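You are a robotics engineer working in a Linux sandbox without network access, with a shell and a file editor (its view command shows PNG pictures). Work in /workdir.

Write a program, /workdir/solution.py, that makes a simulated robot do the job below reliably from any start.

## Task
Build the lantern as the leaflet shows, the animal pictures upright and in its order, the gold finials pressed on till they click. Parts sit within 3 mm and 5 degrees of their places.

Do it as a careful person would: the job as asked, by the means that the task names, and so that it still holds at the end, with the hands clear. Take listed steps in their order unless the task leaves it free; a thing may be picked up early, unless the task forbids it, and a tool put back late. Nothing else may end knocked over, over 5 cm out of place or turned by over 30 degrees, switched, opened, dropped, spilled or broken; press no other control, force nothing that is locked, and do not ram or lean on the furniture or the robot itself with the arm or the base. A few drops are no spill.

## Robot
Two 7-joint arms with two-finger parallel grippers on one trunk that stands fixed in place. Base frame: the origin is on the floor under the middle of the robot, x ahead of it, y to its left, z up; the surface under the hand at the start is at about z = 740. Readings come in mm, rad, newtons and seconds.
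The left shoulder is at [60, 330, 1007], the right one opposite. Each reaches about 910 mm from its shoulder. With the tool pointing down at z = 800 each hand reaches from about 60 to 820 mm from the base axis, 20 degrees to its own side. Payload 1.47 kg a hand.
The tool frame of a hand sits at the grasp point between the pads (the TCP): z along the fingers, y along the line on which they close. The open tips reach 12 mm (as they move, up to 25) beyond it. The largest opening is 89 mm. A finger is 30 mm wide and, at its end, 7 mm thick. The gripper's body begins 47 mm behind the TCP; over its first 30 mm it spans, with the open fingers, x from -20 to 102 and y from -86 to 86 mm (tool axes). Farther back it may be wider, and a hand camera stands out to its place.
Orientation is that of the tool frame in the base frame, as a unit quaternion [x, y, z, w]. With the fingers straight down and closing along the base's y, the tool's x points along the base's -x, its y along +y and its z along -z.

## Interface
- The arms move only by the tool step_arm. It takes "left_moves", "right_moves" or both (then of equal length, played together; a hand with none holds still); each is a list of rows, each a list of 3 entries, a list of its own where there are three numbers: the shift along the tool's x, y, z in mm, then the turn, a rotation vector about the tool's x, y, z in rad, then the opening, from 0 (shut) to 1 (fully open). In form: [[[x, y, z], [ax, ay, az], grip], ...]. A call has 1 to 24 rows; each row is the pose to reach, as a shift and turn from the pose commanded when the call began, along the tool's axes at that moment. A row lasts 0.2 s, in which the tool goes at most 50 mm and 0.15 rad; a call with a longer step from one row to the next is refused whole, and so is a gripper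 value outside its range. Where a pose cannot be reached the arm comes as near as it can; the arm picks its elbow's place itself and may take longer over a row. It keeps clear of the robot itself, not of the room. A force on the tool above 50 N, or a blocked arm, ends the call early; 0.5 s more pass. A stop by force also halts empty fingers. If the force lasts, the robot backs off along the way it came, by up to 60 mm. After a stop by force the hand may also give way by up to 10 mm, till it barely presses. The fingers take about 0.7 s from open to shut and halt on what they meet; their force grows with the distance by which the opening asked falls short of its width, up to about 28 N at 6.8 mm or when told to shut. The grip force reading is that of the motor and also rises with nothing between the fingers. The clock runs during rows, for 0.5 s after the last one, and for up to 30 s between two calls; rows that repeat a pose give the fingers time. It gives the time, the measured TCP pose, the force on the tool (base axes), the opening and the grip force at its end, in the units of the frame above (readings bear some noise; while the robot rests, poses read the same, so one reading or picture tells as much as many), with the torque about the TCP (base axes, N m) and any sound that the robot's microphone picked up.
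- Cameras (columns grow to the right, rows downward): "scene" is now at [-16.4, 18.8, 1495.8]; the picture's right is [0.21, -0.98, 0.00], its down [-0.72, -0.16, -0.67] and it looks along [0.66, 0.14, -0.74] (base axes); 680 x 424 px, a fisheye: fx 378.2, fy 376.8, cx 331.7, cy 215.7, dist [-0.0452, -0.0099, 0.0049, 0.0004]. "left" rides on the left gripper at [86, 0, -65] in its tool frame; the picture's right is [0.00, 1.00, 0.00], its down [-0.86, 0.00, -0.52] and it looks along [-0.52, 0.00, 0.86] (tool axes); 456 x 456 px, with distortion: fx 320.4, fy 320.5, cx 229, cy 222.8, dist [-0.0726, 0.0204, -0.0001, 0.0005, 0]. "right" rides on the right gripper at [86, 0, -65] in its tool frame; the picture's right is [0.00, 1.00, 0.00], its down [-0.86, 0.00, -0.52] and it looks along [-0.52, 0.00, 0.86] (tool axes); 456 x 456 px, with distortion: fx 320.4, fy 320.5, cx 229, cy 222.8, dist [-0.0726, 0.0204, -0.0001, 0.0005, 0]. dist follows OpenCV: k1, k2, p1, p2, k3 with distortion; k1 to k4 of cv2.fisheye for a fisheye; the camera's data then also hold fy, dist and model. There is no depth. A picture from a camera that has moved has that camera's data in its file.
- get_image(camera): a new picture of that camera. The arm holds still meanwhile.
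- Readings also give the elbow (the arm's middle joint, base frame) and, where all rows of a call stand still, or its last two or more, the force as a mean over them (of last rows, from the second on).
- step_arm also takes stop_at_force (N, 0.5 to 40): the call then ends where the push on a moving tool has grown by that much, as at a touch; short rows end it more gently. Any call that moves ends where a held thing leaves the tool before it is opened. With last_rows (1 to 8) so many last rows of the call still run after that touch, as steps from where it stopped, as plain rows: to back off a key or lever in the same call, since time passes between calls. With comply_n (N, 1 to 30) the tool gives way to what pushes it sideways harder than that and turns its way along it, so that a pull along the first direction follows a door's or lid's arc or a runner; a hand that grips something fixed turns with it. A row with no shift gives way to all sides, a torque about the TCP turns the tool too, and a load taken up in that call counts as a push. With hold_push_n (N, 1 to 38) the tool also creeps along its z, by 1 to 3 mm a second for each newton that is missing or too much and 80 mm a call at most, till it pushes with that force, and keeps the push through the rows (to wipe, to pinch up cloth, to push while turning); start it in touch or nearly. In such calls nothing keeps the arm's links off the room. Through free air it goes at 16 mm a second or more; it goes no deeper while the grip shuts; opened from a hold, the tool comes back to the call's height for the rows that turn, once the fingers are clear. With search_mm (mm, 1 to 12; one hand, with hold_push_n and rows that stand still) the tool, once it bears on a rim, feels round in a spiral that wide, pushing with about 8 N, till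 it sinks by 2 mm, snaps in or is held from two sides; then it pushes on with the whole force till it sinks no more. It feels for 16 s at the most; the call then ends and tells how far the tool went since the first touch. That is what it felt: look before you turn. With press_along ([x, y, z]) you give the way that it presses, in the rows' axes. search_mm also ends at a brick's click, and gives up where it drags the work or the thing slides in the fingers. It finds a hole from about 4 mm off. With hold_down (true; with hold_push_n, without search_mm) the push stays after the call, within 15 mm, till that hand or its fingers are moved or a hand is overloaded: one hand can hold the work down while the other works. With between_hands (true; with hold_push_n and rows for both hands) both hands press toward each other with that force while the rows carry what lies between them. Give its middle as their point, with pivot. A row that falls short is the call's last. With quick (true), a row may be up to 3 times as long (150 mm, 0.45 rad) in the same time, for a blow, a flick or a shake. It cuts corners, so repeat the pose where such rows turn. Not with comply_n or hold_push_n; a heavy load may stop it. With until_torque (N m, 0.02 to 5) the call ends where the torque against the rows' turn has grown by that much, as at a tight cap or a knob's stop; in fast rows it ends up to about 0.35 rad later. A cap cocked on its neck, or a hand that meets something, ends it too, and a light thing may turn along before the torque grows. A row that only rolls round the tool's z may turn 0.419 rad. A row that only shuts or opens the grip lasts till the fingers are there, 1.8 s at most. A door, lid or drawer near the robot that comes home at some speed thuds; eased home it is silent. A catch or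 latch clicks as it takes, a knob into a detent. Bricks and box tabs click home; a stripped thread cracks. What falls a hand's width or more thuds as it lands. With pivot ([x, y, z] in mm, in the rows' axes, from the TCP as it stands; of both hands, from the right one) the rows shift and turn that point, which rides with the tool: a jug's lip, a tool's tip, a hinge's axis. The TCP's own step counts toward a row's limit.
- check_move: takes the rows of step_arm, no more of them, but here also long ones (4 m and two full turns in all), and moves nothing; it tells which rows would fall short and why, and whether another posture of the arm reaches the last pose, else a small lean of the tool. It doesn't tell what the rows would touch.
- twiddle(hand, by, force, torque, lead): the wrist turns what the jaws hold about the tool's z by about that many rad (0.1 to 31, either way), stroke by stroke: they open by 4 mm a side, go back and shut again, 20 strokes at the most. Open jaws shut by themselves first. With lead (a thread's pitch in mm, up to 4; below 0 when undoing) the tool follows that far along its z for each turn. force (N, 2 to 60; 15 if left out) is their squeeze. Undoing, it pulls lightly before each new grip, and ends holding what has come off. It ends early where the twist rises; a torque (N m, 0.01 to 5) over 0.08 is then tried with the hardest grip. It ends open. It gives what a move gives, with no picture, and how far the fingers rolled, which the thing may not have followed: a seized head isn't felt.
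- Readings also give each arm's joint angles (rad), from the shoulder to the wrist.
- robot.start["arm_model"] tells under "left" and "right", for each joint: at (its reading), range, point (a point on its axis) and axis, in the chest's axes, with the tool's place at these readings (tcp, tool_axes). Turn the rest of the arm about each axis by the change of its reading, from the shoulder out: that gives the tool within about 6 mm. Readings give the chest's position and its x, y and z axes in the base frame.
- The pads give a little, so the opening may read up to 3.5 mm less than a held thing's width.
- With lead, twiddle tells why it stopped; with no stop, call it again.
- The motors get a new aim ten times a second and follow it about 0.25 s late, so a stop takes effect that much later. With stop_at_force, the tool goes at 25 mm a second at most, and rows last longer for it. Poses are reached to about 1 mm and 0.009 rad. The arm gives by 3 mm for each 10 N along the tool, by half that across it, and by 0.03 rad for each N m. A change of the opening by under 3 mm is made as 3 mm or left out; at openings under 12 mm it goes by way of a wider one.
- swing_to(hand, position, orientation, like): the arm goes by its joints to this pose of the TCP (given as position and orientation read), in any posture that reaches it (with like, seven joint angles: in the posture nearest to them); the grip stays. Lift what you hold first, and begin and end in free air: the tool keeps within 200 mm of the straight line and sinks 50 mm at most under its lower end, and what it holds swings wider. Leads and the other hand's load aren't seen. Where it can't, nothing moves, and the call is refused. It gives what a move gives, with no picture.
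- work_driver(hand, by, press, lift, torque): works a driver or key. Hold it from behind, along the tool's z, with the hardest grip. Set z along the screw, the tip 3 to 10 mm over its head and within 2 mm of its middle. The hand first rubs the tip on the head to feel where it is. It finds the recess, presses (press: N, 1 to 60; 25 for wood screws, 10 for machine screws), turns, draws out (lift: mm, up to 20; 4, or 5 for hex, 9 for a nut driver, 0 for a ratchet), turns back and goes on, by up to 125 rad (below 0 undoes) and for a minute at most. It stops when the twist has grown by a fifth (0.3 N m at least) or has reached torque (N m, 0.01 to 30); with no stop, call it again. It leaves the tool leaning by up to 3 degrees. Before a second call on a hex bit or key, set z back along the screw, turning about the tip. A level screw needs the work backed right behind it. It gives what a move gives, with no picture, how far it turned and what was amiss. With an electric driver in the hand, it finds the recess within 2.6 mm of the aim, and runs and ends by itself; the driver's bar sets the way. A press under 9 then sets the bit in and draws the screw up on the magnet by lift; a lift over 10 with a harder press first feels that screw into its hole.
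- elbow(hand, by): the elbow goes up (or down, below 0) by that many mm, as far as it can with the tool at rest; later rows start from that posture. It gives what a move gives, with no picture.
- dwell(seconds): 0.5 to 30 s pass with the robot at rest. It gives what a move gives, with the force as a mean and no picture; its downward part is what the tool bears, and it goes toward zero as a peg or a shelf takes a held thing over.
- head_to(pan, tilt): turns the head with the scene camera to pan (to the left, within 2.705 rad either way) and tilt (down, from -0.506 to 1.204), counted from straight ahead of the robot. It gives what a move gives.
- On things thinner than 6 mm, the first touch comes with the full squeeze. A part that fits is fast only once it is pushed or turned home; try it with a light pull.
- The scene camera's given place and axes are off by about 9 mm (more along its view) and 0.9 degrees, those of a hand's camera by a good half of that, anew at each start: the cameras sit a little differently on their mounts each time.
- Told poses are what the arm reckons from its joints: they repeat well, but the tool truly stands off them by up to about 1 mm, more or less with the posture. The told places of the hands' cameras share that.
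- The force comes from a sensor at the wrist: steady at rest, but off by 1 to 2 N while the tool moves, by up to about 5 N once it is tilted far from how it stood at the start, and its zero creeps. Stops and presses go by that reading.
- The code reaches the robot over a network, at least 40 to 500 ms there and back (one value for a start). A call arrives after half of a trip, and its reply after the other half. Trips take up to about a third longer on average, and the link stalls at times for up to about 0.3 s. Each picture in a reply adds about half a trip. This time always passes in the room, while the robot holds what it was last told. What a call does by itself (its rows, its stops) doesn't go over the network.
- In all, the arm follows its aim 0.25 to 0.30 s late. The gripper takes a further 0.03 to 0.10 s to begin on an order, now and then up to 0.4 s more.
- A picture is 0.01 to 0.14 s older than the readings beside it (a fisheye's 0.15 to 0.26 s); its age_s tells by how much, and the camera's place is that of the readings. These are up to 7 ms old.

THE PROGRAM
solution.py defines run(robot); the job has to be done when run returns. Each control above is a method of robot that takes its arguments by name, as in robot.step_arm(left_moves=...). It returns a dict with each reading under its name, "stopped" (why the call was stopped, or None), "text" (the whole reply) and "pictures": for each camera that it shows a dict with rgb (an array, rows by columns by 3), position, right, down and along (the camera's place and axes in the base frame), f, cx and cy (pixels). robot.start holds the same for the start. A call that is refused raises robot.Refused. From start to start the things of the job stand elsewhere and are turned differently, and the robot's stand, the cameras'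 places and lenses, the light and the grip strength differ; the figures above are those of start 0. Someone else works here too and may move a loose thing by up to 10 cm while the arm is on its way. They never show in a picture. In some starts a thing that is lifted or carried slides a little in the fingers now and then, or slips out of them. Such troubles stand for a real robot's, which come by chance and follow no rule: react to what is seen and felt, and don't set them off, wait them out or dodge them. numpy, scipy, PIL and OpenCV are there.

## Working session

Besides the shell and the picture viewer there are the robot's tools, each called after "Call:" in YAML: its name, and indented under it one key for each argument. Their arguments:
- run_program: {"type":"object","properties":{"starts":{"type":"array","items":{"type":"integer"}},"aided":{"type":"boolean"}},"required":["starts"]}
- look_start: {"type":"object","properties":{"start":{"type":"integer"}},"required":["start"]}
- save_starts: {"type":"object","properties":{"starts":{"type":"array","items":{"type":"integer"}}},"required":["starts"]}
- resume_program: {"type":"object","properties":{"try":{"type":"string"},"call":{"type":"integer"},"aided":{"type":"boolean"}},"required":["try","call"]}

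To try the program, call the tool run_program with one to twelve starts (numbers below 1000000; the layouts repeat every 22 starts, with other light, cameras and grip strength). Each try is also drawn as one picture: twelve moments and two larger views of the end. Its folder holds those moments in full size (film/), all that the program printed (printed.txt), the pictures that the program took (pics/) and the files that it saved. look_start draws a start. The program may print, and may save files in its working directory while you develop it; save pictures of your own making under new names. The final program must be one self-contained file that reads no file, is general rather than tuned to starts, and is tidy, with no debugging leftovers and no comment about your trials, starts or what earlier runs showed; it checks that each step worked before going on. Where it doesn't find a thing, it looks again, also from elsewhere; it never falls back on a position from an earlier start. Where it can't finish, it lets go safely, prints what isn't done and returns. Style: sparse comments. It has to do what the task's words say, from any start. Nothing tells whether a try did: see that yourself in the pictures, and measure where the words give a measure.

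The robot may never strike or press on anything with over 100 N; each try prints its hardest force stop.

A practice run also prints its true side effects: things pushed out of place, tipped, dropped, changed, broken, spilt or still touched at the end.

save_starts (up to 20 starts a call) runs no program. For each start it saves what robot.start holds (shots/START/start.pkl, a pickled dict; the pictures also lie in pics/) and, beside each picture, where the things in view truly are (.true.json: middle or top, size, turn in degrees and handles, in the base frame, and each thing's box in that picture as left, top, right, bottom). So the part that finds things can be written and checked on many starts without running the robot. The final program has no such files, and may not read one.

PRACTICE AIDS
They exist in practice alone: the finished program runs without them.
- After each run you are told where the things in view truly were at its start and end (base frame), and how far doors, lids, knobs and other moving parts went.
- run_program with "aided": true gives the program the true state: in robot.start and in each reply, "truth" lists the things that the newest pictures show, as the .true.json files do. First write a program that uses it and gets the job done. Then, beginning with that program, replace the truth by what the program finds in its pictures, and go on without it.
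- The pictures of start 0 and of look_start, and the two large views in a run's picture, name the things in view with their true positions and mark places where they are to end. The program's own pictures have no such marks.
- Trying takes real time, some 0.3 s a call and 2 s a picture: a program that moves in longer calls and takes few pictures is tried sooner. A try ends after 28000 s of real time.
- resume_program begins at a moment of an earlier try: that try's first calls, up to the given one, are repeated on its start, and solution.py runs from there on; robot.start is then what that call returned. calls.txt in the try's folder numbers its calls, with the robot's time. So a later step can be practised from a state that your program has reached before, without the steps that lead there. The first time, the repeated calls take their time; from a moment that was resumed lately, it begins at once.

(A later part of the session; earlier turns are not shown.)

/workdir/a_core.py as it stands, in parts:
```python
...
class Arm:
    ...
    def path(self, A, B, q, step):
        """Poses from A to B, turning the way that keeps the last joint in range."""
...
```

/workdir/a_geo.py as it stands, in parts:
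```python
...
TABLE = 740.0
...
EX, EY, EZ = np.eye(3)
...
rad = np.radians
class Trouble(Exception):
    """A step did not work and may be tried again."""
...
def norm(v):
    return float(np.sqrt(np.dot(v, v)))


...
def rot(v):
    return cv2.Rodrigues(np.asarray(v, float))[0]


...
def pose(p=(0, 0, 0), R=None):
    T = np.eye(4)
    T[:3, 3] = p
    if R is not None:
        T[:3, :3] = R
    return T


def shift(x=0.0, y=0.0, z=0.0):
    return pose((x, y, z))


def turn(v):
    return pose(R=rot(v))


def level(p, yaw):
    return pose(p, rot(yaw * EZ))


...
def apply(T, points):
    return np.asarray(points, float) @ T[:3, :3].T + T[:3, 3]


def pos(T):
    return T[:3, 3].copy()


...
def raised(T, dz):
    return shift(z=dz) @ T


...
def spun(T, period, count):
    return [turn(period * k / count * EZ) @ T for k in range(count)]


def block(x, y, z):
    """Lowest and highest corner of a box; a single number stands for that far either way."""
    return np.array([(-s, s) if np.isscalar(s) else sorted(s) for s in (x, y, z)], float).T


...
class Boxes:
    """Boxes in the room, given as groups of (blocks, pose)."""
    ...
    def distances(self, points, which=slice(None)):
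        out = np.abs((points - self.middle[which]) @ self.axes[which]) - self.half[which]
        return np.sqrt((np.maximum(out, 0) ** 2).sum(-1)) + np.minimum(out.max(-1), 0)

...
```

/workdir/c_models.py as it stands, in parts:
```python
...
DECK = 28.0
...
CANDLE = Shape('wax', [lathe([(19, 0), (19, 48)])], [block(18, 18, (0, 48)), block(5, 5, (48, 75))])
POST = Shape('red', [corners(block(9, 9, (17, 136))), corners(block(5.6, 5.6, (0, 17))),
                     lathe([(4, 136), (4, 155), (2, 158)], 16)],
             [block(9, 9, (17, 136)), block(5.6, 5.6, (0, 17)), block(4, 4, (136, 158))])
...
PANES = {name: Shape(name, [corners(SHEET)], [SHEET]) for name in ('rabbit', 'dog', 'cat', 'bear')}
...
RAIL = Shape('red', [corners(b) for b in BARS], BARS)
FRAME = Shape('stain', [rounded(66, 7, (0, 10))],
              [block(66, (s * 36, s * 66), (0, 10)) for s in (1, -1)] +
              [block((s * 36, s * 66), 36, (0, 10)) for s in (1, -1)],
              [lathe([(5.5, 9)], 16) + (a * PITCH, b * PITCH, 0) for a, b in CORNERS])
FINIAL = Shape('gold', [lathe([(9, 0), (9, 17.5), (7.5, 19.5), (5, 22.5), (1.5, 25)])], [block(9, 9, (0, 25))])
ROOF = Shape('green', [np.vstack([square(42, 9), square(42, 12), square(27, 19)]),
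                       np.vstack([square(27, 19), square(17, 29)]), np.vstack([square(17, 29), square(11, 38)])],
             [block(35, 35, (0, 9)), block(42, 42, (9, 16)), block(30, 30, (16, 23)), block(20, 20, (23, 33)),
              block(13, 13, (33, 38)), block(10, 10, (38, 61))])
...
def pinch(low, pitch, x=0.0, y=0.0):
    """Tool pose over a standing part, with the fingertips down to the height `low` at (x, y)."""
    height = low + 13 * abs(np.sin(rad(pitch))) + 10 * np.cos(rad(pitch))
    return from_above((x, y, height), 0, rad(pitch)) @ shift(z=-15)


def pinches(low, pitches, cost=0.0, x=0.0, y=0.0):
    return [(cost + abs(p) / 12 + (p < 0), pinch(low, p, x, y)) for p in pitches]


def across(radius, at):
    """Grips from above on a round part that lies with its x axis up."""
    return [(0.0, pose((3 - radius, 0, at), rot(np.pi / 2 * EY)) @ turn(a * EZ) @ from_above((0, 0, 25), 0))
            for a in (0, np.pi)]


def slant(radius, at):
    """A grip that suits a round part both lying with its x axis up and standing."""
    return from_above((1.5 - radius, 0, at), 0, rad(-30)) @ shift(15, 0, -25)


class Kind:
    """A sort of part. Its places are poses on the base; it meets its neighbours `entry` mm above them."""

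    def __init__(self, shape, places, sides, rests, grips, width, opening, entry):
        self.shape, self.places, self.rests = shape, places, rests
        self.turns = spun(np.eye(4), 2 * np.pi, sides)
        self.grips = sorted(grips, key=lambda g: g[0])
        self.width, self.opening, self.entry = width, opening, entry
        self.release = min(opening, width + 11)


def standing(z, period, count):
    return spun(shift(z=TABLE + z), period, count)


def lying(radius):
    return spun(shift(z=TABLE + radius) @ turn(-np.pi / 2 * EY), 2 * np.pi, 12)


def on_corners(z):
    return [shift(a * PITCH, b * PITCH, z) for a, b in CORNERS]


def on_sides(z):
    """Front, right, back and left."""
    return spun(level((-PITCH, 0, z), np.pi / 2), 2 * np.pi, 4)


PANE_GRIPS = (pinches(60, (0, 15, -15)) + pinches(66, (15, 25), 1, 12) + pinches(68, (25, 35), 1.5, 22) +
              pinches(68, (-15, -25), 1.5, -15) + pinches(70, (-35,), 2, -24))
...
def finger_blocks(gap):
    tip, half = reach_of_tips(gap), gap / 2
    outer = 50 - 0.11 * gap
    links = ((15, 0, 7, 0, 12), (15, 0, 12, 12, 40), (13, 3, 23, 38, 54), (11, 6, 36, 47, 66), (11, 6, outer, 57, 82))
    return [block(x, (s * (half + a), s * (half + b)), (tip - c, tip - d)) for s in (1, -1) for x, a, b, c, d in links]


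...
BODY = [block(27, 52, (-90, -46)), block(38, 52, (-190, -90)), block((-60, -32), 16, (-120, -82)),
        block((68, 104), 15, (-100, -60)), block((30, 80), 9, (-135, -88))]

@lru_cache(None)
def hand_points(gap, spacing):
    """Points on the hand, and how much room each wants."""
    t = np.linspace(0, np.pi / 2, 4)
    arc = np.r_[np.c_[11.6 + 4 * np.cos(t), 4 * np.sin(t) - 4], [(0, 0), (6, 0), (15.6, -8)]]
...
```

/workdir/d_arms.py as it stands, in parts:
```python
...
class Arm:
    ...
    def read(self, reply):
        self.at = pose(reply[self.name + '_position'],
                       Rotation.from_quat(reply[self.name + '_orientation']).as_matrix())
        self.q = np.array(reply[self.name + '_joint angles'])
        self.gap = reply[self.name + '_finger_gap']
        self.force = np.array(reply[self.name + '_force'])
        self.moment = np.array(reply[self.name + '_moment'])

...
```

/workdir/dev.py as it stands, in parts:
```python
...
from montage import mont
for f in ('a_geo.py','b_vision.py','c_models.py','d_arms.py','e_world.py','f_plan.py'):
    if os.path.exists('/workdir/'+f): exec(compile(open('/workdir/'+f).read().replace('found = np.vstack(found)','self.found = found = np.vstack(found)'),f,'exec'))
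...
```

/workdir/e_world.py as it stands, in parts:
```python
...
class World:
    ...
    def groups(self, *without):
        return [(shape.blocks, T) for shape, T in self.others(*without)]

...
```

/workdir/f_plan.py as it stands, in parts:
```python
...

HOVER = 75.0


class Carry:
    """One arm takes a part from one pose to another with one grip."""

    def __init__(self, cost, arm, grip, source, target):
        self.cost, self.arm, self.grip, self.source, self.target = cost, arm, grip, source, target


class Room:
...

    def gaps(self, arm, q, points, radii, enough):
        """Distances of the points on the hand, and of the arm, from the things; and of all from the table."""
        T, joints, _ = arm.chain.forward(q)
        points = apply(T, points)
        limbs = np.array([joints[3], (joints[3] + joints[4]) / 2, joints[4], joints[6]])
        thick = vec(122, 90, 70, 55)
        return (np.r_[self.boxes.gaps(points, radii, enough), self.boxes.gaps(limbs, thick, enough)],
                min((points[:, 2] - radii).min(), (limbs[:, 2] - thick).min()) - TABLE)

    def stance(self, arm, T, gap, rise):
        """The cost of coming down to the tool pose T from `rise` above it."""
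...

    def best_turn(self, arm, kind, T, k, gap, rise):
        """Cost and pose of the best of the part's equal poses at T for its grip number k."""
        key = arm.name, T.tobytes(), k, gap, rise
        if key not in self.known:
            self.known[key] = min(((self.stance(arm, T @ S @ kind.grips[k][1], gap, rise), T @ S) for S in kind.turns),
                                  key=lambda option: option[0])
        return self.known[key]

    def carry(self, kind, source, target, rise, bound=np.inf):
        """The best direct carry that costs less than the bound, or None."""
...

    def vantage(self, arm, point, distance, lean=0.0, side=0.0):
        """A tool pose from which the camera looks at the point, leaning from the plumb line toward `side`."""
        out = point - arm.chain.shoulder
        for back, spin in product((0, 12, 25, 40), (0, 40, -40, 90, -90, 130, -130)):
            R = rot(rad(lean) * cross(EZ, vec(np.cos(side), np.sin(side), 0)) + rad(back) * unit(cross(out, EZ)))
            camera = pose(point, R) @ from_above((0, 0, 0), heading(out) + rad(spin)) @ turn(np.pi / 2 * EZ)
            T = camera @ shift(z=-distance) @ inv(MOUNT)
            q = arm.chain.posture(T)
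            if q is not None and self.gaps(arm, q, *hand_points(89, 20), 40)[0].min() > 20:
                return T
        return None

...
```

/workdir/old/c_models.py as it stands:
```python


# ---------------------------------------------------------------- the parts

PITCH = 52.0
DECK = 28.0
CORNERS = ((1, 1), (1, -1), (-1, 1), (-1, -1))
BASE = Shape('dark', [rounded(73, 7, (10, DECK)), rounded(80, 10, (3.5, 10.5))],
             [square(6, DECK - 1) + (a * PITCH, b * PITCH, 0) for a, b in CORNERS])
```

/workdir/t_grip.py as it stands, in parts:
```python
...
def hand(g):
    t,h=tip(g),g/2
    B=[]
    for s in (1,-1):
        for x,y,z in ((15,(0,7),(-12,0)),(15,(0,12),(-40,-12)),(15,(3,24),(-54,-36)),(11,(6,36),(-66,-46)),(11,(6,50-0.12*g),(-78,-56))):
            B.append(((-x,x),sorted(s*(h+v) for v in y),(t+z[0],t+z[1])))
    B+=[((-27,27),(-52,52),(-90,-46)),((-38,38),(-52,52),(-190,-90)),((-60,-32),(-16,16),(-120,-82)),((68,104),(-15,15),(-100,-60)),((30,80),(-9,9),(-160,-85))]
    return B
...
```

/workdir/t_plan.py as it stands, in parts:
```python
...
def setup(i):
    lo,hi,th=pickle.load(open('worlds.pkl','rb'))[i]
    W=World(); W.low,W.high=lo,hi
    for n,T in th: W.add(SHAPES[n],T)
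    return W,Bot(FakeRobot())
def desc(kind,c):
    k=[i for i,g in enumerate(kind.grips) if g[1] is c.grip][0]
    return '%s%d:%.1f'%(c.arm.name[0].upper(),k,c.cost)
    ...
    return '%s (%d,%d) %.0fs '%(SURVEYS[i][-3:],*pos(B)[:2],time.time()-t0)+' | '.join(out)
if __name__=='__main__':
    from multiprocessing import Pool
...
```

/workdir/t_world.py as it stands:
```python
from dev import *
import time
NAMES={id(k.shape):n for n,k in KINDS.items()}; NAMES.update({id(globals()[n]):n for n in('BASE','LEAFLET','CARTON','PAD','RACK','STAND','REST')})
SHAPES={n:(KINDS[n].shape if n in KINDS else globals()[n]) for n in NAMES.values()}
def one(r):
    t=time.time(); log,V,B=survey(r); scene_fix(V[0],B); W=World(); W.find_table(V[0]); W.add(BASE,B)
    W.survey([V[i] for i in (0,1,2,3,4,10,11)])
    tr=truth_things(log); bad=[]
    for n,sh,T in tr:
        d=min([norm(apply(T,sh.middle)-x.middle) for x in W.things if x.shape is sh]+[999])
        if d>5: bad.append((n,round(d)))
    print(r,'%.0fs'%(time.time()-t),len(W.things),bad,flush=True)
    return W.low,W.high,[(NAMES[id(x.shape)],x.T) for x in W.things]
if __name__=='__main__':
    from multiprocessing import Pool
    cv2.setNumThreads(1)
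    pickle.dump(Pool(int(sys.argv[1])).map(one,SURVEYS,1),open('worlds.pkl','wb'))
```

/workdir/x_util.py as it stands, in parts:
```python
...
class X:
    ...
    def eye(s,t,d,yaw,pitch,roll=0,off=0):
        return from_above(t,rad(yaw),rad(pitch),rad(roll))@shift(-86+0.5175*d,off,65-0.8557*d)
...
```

```bash
cd /workdir && python3 - <<'E'
s=open('c_models.py').read()
old=s[s.index("def across(radius, at):"):s.index("def slant(")]
new='''def across(radius, at, pitches):
    """Grips from above on a round part that lies with its x axis up."""
    return [(cost, pose((-radius, 0, at), rot(np.pi / 2 * EY)) @ turn(a * EZ) @ grip)
            for cost, grip in pinches(2.5, pitches) for a in (0, np.pi)]


'''
s=s.replace(old,new)
old=s[s.index("class Kind:"):s.index("def standing(")]
new='''class Kind:
    """A sort of part. Its places are poses on the base; it meets its neighbours `entry` mm above them.

    `askew` holds the turns, about its own axes, that the closing jaws may give it.
    """

    def __init__(self, shape, places, sides, rests, grips, width, opening, entry, askew=()):
        self.shape, self.places, self.rests = shape, places, rests
        self.turns = spun(np.eye(4), 2 * np.pi, sides)
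        self.grips = sorted(grips, key=lambda g: g[0])
        self.width, self.opening, self.entry = width, opening, entry
        self.release = min(opening, width + 11)
        self.askew = [(0.0, np.eye(4))] + [(2 + norm(a) / 6, shift(*shape.middle) @ turn(rad(a)) @ shift(*-shape.middle))
                                           for a in sorted(askew, key=norm)]


'''
s=s.replace(old,new)
old=s[s.index("PANE_GRIPS = "):s.index("MOUNT = ")]
new='''PANE_GRIPS = (pinches(60, (0, 15, -15)) + pinches(66, (15, 25), 1, 12) + pinches(68, (-15,), 1.5, -15) +
              pinches(62, (0, -10), 1.5, 10) + pinches(72, (-15,), 2, 20) + pinches(62, (-45,), 0, 33) +
              pinches(70, (-30,), 2.5, 32))
KINDS = {
    'candle': Kind(CANDLE, [shift(z=10)], 12, standing(0, 1, 1), pinches(24, (0, 15, -15, 30)), 38, 62, 18),
    'post': Kind(POST, on_corners(11), 4, standing(9, np.pi / 2, 3),
                 pinches(97, (0, 15, -15, 25)) + pinches(110, (15, -15, 25, -25), 1.5), 18, 32, 17),
    **{name: Kind(PANES[name], [place], 2, standing(6, np.pi, 12), PANE_GRIPS, 3, 28, 141)
       for name, place in zip(('rabbit', 'dog', 'cat', 'bear'), on_sides(DECK))},
    'rail': Kind(RAIL, on_sides(124), 2, standing(0, np.pi, 12), pinches(3.5, (0, 15, -15, 25, -25, 35)), 12, 30, 45,
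                 [(a, 0, 0) for a in (12, -12, 22, -22)]),
    'frame': Kind(FRAME, [shift(z=147)], 4, standing(16, np.pi / 2, 6),
                  pinches(1, (0,), y=51) + pinches(1, (0,), y=-51), 30, 52, 22),
    'finial': Kind(FINIAL, on_corners(157), 8, lying(9),
                   across(9, 10, (0, 15, -15, 30)) + [(0.0, slant(9, 11)), (1.5, slant(9, 13.5))], 17.5, 34, 12,
                   [(a, 0, b) for a in (0, 25, -25) for b in (0, 10, -10) if a or b]),
    'roof': Kind(ROOF, [shift(z=148)], 4, standing(0, np.pi / 2, 6),
                 [(cost + a / 45, turn(rad(a) * EZ) @ g) for cost, g in pinches(40, (0, 15, -15, 25)) for a in (0, 45)],
                 20, 44, 9),
}

'''
s=s.replace(old,new)
s=s.replace('''

@lru_cache(None)
def hand_points''','''

def hand_blocks(gap):
    return finger_blocks(gap) + BODY


@lru_cache(None)
def hand_points''')
open('c_models.py','w').write(s)

s=open('f_plan.py').read()
old=s[s.index("class Carry:"):s.index("    def gaps(")]
new='''class Hold:
    """An arm with one grip on a part that is, or counts as being, at the pose T."""

    def __init__(self, cost, arm, grip, T):
        self.cost, self.arm, self.grip, self.T = cost, arm, grip, T

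    @property
    def tool(self):
        return self.T @ self.grip


class Room:
    """What the arms have to keep clear of just now, and the ways that this leaves them."""

    def __init__(self, world, arms, groups):
        wall = block((-500, 1500), (world.low[1] - 235, world.low[1] - 35), (0, 2500))
        self.world, self.arms, self.groups = world, arms, groups
        self.boxes = Boxes(groups + [([wall], np.eye(4))])

'''
s=s.replace(old,new)
old=s[s.index("    def best_turn("):s.index("    def vantage(")]
new='''    def hold(self, kind, arm, grip, T, rise=None):
        """The best way to take a part at T or, coming from `rise` above, to put it there."""
        gap, best = kind.release if rise else kind.opening, Hold(np.inf, arm, grip, T)
        for (cost, askew), S in product(kind.askew[:1] if rise else kind.askew, kind.turns):
            if cost < best.cost:
                there = T @ askew @ S
                lift = TABLE + 1.2 - apply(there @ grip, hand_points(gap, 6)[0])[:, 2].min()
                there = raised(there, lift) if cost and 0 < lift < 6 else there
                cost += self.stance(arm, there @ grip, gap, rise or HOVER)
                best = Hold(cost, arm, grip, there) if cost < best.cost else best
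        return best

    def holds(self, kind, T, rise=None):
        """All the workable holds at T, the cheapest first."""
        found = []
        for (cost, grip), arm in product(kind.grips, self.arms):
            found.append(self.hold(kind, arm, grip, T, rise))
            found[-1].cost += cost / 2
        return sorted((h for h in found if h.cost < np.inf), key=lambda h: h.cost)

    def match(self, kind, holds, T, rise=None, bound=np.inf):
        """The cheapest of the holds that also works at T: the cost of both, that hold and the one at T."""
        best = bound, None, None
        for hold in holds:
            if hold.cost < best[0]:
                other = self.hold(kind, hold.arm, hold.grip, T, rise)
                if hold.cost + other.cost < best[0]:
                    best = hold.cost + other.cost, hold, other
        return best

    def spots(self, kind):
        """Poses in which a part can be set down on the table for a while, those between the arms first."""
        grid = np.array([(x, y, TABLE + 10) for x in np.arange(90, 400, 50) + self.world.low[0]
                         for y in np.arange(self.world.low[1] + 200, self.world.high[1] - 200, 50)])
        grid = grid[self.boxes.distances(grid).min(0) > norm(kind.shape.points.max(0)[:2]) + 45]
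        grid = grid[np.argsort(np.hypot(grid[:, 0] - 400, grid[:, 1]))[:12]]
        return [[shift(x, y) @ rest for rest in kind.rests] for x, y, _ in grid]

    def relay(self, kind, takes, puts):
        """The cost and the four holds for going by way of the table."""
        best = np.inf, None
        for n, poses in enumerate(self.spots(kind)):
            if best[0] < takes[0].cost + puts[0].cost + 2 + 2 * n:
                break
            for T in poses:
                second, put, again = self.match(kind, puts[:4], T, None, best[0] - takes[0].cost)
                if put:
                    first, take, down = self.match(kind, takes[:4], T, HOVER, best[0] - second)
                    best = (first + second, [take, down, again, put]) if take else best
        return best

    def handover(self, kind, takes, puts):
        """The cost and the four holds for passing a pane from hand to hand."""
        best = np.inf, None
        for take, put, x in product(takes, puts, (400, 460)):
            if take.arm is put.arm or take.cost + put.cost >= best[0] or take.grip[0, 3] < 25:
                continue
            T = level((x, 0, TABLE + 180), np.pi / 2 * np.sign(take.arm.chain.shoulder[1]))
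            give = Hold(self.stance(take.arm, T @ take.grip, kind.opening, 20), take.arm, take.grip, T)
            beside = Room(self.world, self.arms, self.groups + [(hand_blocks(kind.release), give.tool)])
            again = beside.hold(kind, put.arm, put.grip, T)
            cost = take.cost + give.cost + again.cost + put.cost
            best = (cost, [take, give, again, put]) if cost < best[0] else best
        return best

'''
s=s.replace(old,new)
s+='''

def plan(world, arms, kind, parts, places):
    """Which of the parts goes to which of the places, and the holds on its way: two for each carry."""
    rooms = {part: Room(world, arms, world.groups(part)) for part in parts}
    takes = {part: rooms[part].holds(kind, part.T) for part in parts}
    parts = sorted((p for p in parts if takes[p]), key=lambda p: takes[p][0].cost)
    best = np.inf, None
    for part, (k, T) in product(parts, enumerate(places)):
        cost, take, put = rooms[part].match(kind, takes[part], T, kind.entry + LOOK, best[0])
        best = (cost, (part, k, [take, put])) if take else best
    if best[0] > 7 and kind.shape not in (POST, FRAME):
        for part, (k, T) in product(parts, enumerate(places)):
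            puts = rooms[part].holds(kind, T, kind.entry + LOOK)
            by_way = rooms[part].handover if kind.shape in PANES.values() else rooms[part].relay
            cost, holds = by_way(kind, takes[part], puts) if puts else (np.inf, None)
            if holds:
                best = min(best, (cost + 4, (part, k, holds)), key=lambda option: option[0])
                break
    if best[1] is None:
        raise Trouble('no grip reaches it')
    return best[1]
'''
s=s.replace("HOVER = 75.0\n","HOVER = 75.0\nLOOK = 20.0\n")
open('f_plan.py','w').write(s)
s=open('t_plan.py').read()
old=s[s.index("def desc("):s.index("if __name__")]
new='''def desc(kind,h):
    k=[i for i,g in enumerate(kind.grips) if g[1] is h[0].grip][0]
    return '%s%d:%.0f+%.0f'%(h[0].arm.name[0].upper(),k,h[0].cost,h[1].cost)
def one(i):
    W,bot=setup(i); B=W.things[0].T; out=[]; t0=time.time()
    for name,kind in KINDS.items():
        parts=[t for t in W.things if t.shape is kind.shape]; places=[B@P for P in kind.places]; s=''
        while places and parts:
            try:
                part,j,h=plan(W,bot.arms,kind,parts,places); d=desc(kind,h)+('>'+desc(kind,h[2:]) if h[2:] else '')
                s+=' '+(d if h[2:] or h[0].cost+h[1].cost>2.5 else d[:2])
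            except Trouble:
                part,j=parts[0],0; s+=' FAIL(%d,%d,%d)'%(*pos(part.T)[:2],len(Room(W,bot.arms,W.groups(part)).holds(kind,part.T)))
            parts.remove(part); part.T=places.pop(j)
        out.append(name[:3]+s)
    return '%s (%d,%d) %.0fs '%(SURVEYS[i][-3:],*pos(B)[:2],time.time()-t0)+'|'.join(out)
'''
s=s.replace(old,new)
open('t_plan.py','w').write(s)
E
export OMP_NUM_THREADS=1 OPENBLAS_NUM_THREADS=1; timeout 560 python3 t_plan.py 1 1 14 7; cat /tmp/world.txt
```

```text
221 (540,100) 38s can R0|pos L0 L0 L0 L0|rab L0|dog L0|cat R4|bea R4|rai L0 L0 R0 L1|fra L1|fin L5 R5 R5 R0:0+0>L5:0+2|roo L0
234 (590,149) 46s can R1|pos L0 L0 L1 L1|rab L0|dog L0|cat FAIL(713,-100,11)|bea R9:2+0>L2:0+1|rai L0 L0 L0 L2:5+0|fra L1|fin L5 L2:0+2 L0:0+0>L5:0+2 L0:0+0>R2:0+4|roo L0
227 (539,149) 26s can L0|pos L0 L0 L0 L0|rab L0|dog L0|cat L4|bea R5:2+5|rai L0 L0 L0 R1|fra L1|fin L0:0+0>L5:0+2 L1:0+0>R2:0+4 R9:1+0>L5:0+2 R4:8+0>L5:0+2|roo L0
018_start220 51s 27 []
018_start221 45s 27 []
019_start222 39s 27 []
019_start223 38s 27 []
020_start224 36s 27 []
020_start225 37s 27 []
020_start226 38s 27 []
020_start227 30s 27 []
020_start228 37s 27 []
```

```bash
cd /workdir && cat > /tmp/a.py <<'E'
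import sys; sys.path.insert(0,'/workdir')
from t_plan import *
W,bot=setup(14); B=W.things[0].T
for name in ('candle','post','rabbit','dog'):
    for t,P in zip([t for t in W.things if t.shape is KINDS[name].shape],KINDS[name].places): t.T=B@P
kind=KINDS['cat']; part=[t for t in W.things if t.shape is kind.shape][0]; R=Room(W,bot.arms,W.groups(part))
takes=[];puts=[]
for pitch in (-20,-25,-30,-35):
    for low in (66,70,74,78):
        h=R.hold(kind,bot.right,pinch(low,pitch,34),part.T); h.n=(pitch,low); print('take',h.n,round(h.cost,1),end='; ')
        if h.cost<99: takes.append(h)
print()
for pitch in (-5,-10,-15,-20):
    for low,x in product((62,68,74),(10,16,22)):
        h=R.hold(kind,bot.left,pinch(low,pitch,x),B@kind.places[0],160); h.n=(pitch,low,x)
        if h.cost<99: puts.append(h); print('put',h.n,round(h.cost,1),end='; ')
print()
for a in takes:
    s=''
    for b in puts:
        c,h=R.handover(kind,[a],[b])
        if h: s+=' %s %.1f'%(b.n,h[2].cost)
    print(a.n,s)
for pitch,x in ((35,22),(35,10),(45,0),(-35,-20),(-45,-10)): print('left',pitch,x,R.hold(kind,bot.left,pinch(62,pitch,x),part.T).cost)
E
export OMP_NUM_THREADS=1 OPENBLAS_NUM_THREADS=1; python3 /tmp/a.py | cut -c1-900
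```

```text
take (-20, 66) 0.0; take (-20, 70) 0.0; take (-20, 74) 0.0; take (-20, 78) 0.0; take (-25, 66) 0.5; take (-25, 70) 0.0; take (-25, 74) 0.0; take (-25, 78) 0.0; take (-30, 66) inf; take (-30, 70) inf; take (-30, 74) 1.4; take (-30, 78) 0.1; take (-35, 66) inf; take (-35, 70) inf; take (-35, 74) inf; take (-35, 78) inf; 
put (-5, 62, 10) 1.9; put (-5, 68, 10) 1.5; put (-5, 74, 10) 1.3; put (-5, 74, 16) 3.9; put (-5, 74, 22) 6.5; 
(-20, 66) 
(-20, 70) 
(-20, 74) 
(-20, 78) 
(-25, 66) 
(-25, 70) 
(-25, 74) 
(-25, 78) 
(-30, 74) 
(-30, 78) 
left 35 22 inf
left 35 10 inf
left 45 0 0.0
left -35 -20 inf
left -45 -10 0.038719632516694746
```

```bash
cd /workdir && python3 - <<'E'
s=open('/tmp/a.py').read()
s=s.replace("for low in (66,70,74,78):","for low,x in product((54,62,68,74),(36,42)):").replace("pinch(low,pitch,34),part.T); h.n=(pitch,low); print('take',h.n,round(h.cost,1),end='; ')","pinch(low,pitch,x),part.T); h.n=(pitch,low,x)")
s=s.replace("for pitch in (-5,-10,-15,-20):","for pitch in (0,-5,-10,-15):").replace("product((62,68,74),(10,16,22))","product((62,70,76),(10,16,22))").replace("print(a.n,s)","print(a.n,round(a.cost,1),s)")
open('/tmp/a.py','w').write(s)
E
export OMP_NUM_THREADS=1 OPENBLAS_NUM_THREADS=1; python3 /tmp/a.py | cut -c1-700; tail -13 /tmp/world.txt
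```

```text
put (0, 62, 10) 0.0; put (0, 62, 16) 2.0; put (0, 70, 10) 0.0; put (0, 70, 16) 2.0; put (0, 76, 10) 0.0; put (0, 76, 16) 0.7; put (0, 76, 22) 2.9; put (-5, 62, 10) 1.9; put (-5, 70, 10) 1.5; put (-5, 76, 10) 0.9; put (-5, 76, 16) 2.5; put (-5, 76, 22) 5.2; put (-10, 76, 10) 3.5; put (-10, 76, 16) 4.6; 
(-20, 54, 36) 1.1 
(-20, 54, 42) 1.1 
(-20, 62, 36) 0.0 
(-20, 62, 42) 0.0 
(-20, 68, 36) 0.0 
(-20, 68, 42) 0.0 
(-20, 74, 36) 0.0 
(-20, 74, 42) 0.0 
(-25, 62, 36) 2.2 
(-25, 62, 42) 1.9  (-10, 76, 16) 2.6
(-25, 68, 36) 0.1 
(-25, 68, 42) 0.1  (-10, 76, 16) 3.3
(-25, 74, 36) 0.0 
(-25, 74, 42) 0.0  (-10, 76, 16) 2.5
(-30, 68, 42) 3.1  (-5, 76, 16) 2.2 (-5, 76, 22) 0.1 (-10, 76, 10) 1.0 (-10, 76, 16) 0.0
(-30, 74, 36) 1.4  (-5, 76, 22) 3.0 (-10, 76, 10) 3.5 (-10, 76, 16) 0.6
(-30, 74, 42) 0.9  (-5, 76, 16) 3.0 (-5, 76, 22) 0.3 (-10, 76, 10) 0.6 (-10, 76, 16) 0.0
left 35 22 inf
left 35 10 inf
left 45 0 0.0
left -35 -20 inf
left -45 -10 0.038719632516694746
018_start220 51s 27 []
018_start221 45s 27 []
019_start222 39s 27 []
019_start223 38s 27 []
020_start224 36s 27 []
020_start225 37s 27 []
020_start226 38s 27 []
020_start227 30s 27 []
020_start228 37s 27 []
020_start229 40s 27 []
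020_start230 32s 27 [('rail', 103)]
```

```bash
cd /workdir && ls && wc -l *.py && cat /tmp/world.txt | tail -40
```

```text
a_core.py
a_geo.py
b_vision.py
c_models.py
cal.pkl
cal0.pkl
cal2.pkl
cam.py
d_arms.py
dev.py
e1.py
e2.py
e3.py
e4.py
e5.py
e6.py
e7.py
e8.py
e_world.py
f_plan.py
kin0.py
lg.sh
lib0.py
mk.sh
montage.py
old
pics
runs
shots
solution.py
start0
sumfind.py
t2.py
t3.py
t_base.py
t_cal.py
t_col.py
t_find.py
t_fing.py
t_fing2.py
t_fix.py
t_grip.py
t_leaf.py
t_meas.py
t_plan.py
t_q.py
t_reach.py
t_rect.py
t_show.py
t_world.py
tones.pkl
worlds.pkl
x_util.py
   269 a_core.py
   177 a_geo.py
   296 b_vision.py
   192 c_models.py
    10 cam.py
   119 d_arms.py
    81 dev.py
    44 e1.py
    40 e2.py
    18 e3.py
    36 e4.py
    34 e5.py
    30 e6.py
    41 e7.py
    28 e8.py
   102 e_world.py
   190 f_plan.py
    16 kin0.py
    31 lib0.py
    14 montage.py
   670 solution.py
    14 sumfind.py
    13 t2.py
     7 t3.py
    21 t_base.py
    21 t_cal.py
    31 t_col.py
    35 t_find.py
    69 t_fing.py
    69 t_fing2.py
    11 t_fix.py
    24 t_grip.py
     9 t_leaf.py
    49 t_meas.py
    28 t_plan.py
    11 t_q.py
    16 t_reach.py
    12 t_rect.py
    10 t_show.py
    17 t_world.py
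    63 x_util.py
  2968 total
018_start220 51s 27 []
018_start221 45s 27 []
019_start222 39s 27 []
019_start223 38s 27 []
020_start224 36s 27 []
020_start225 37s 27 []
020_start226 38s 27 []
020_start227 30s 27 []
020_start228 37s 27 []
020_start229 40s 27 []
020_start230 32s 27 [('rail', 103)]
020_start231 26s 27 [('rail', 6)]
020_start232 31s 27 []
021_start233 34s 27 [('cat', 6), ('rail', 5), ('bear', 8)]
021_start234 36s 27 [('finial', 7)]
021_start235 43s 27 []
021_start236 45s 27 [('rail', 320)]
021_start237 52s 27 []
021_start238 46s 27 []
021_start239 51s 27 [('rabbit', 6)]
021_start240 41s 27 []
021_start241 57s 27 []
```

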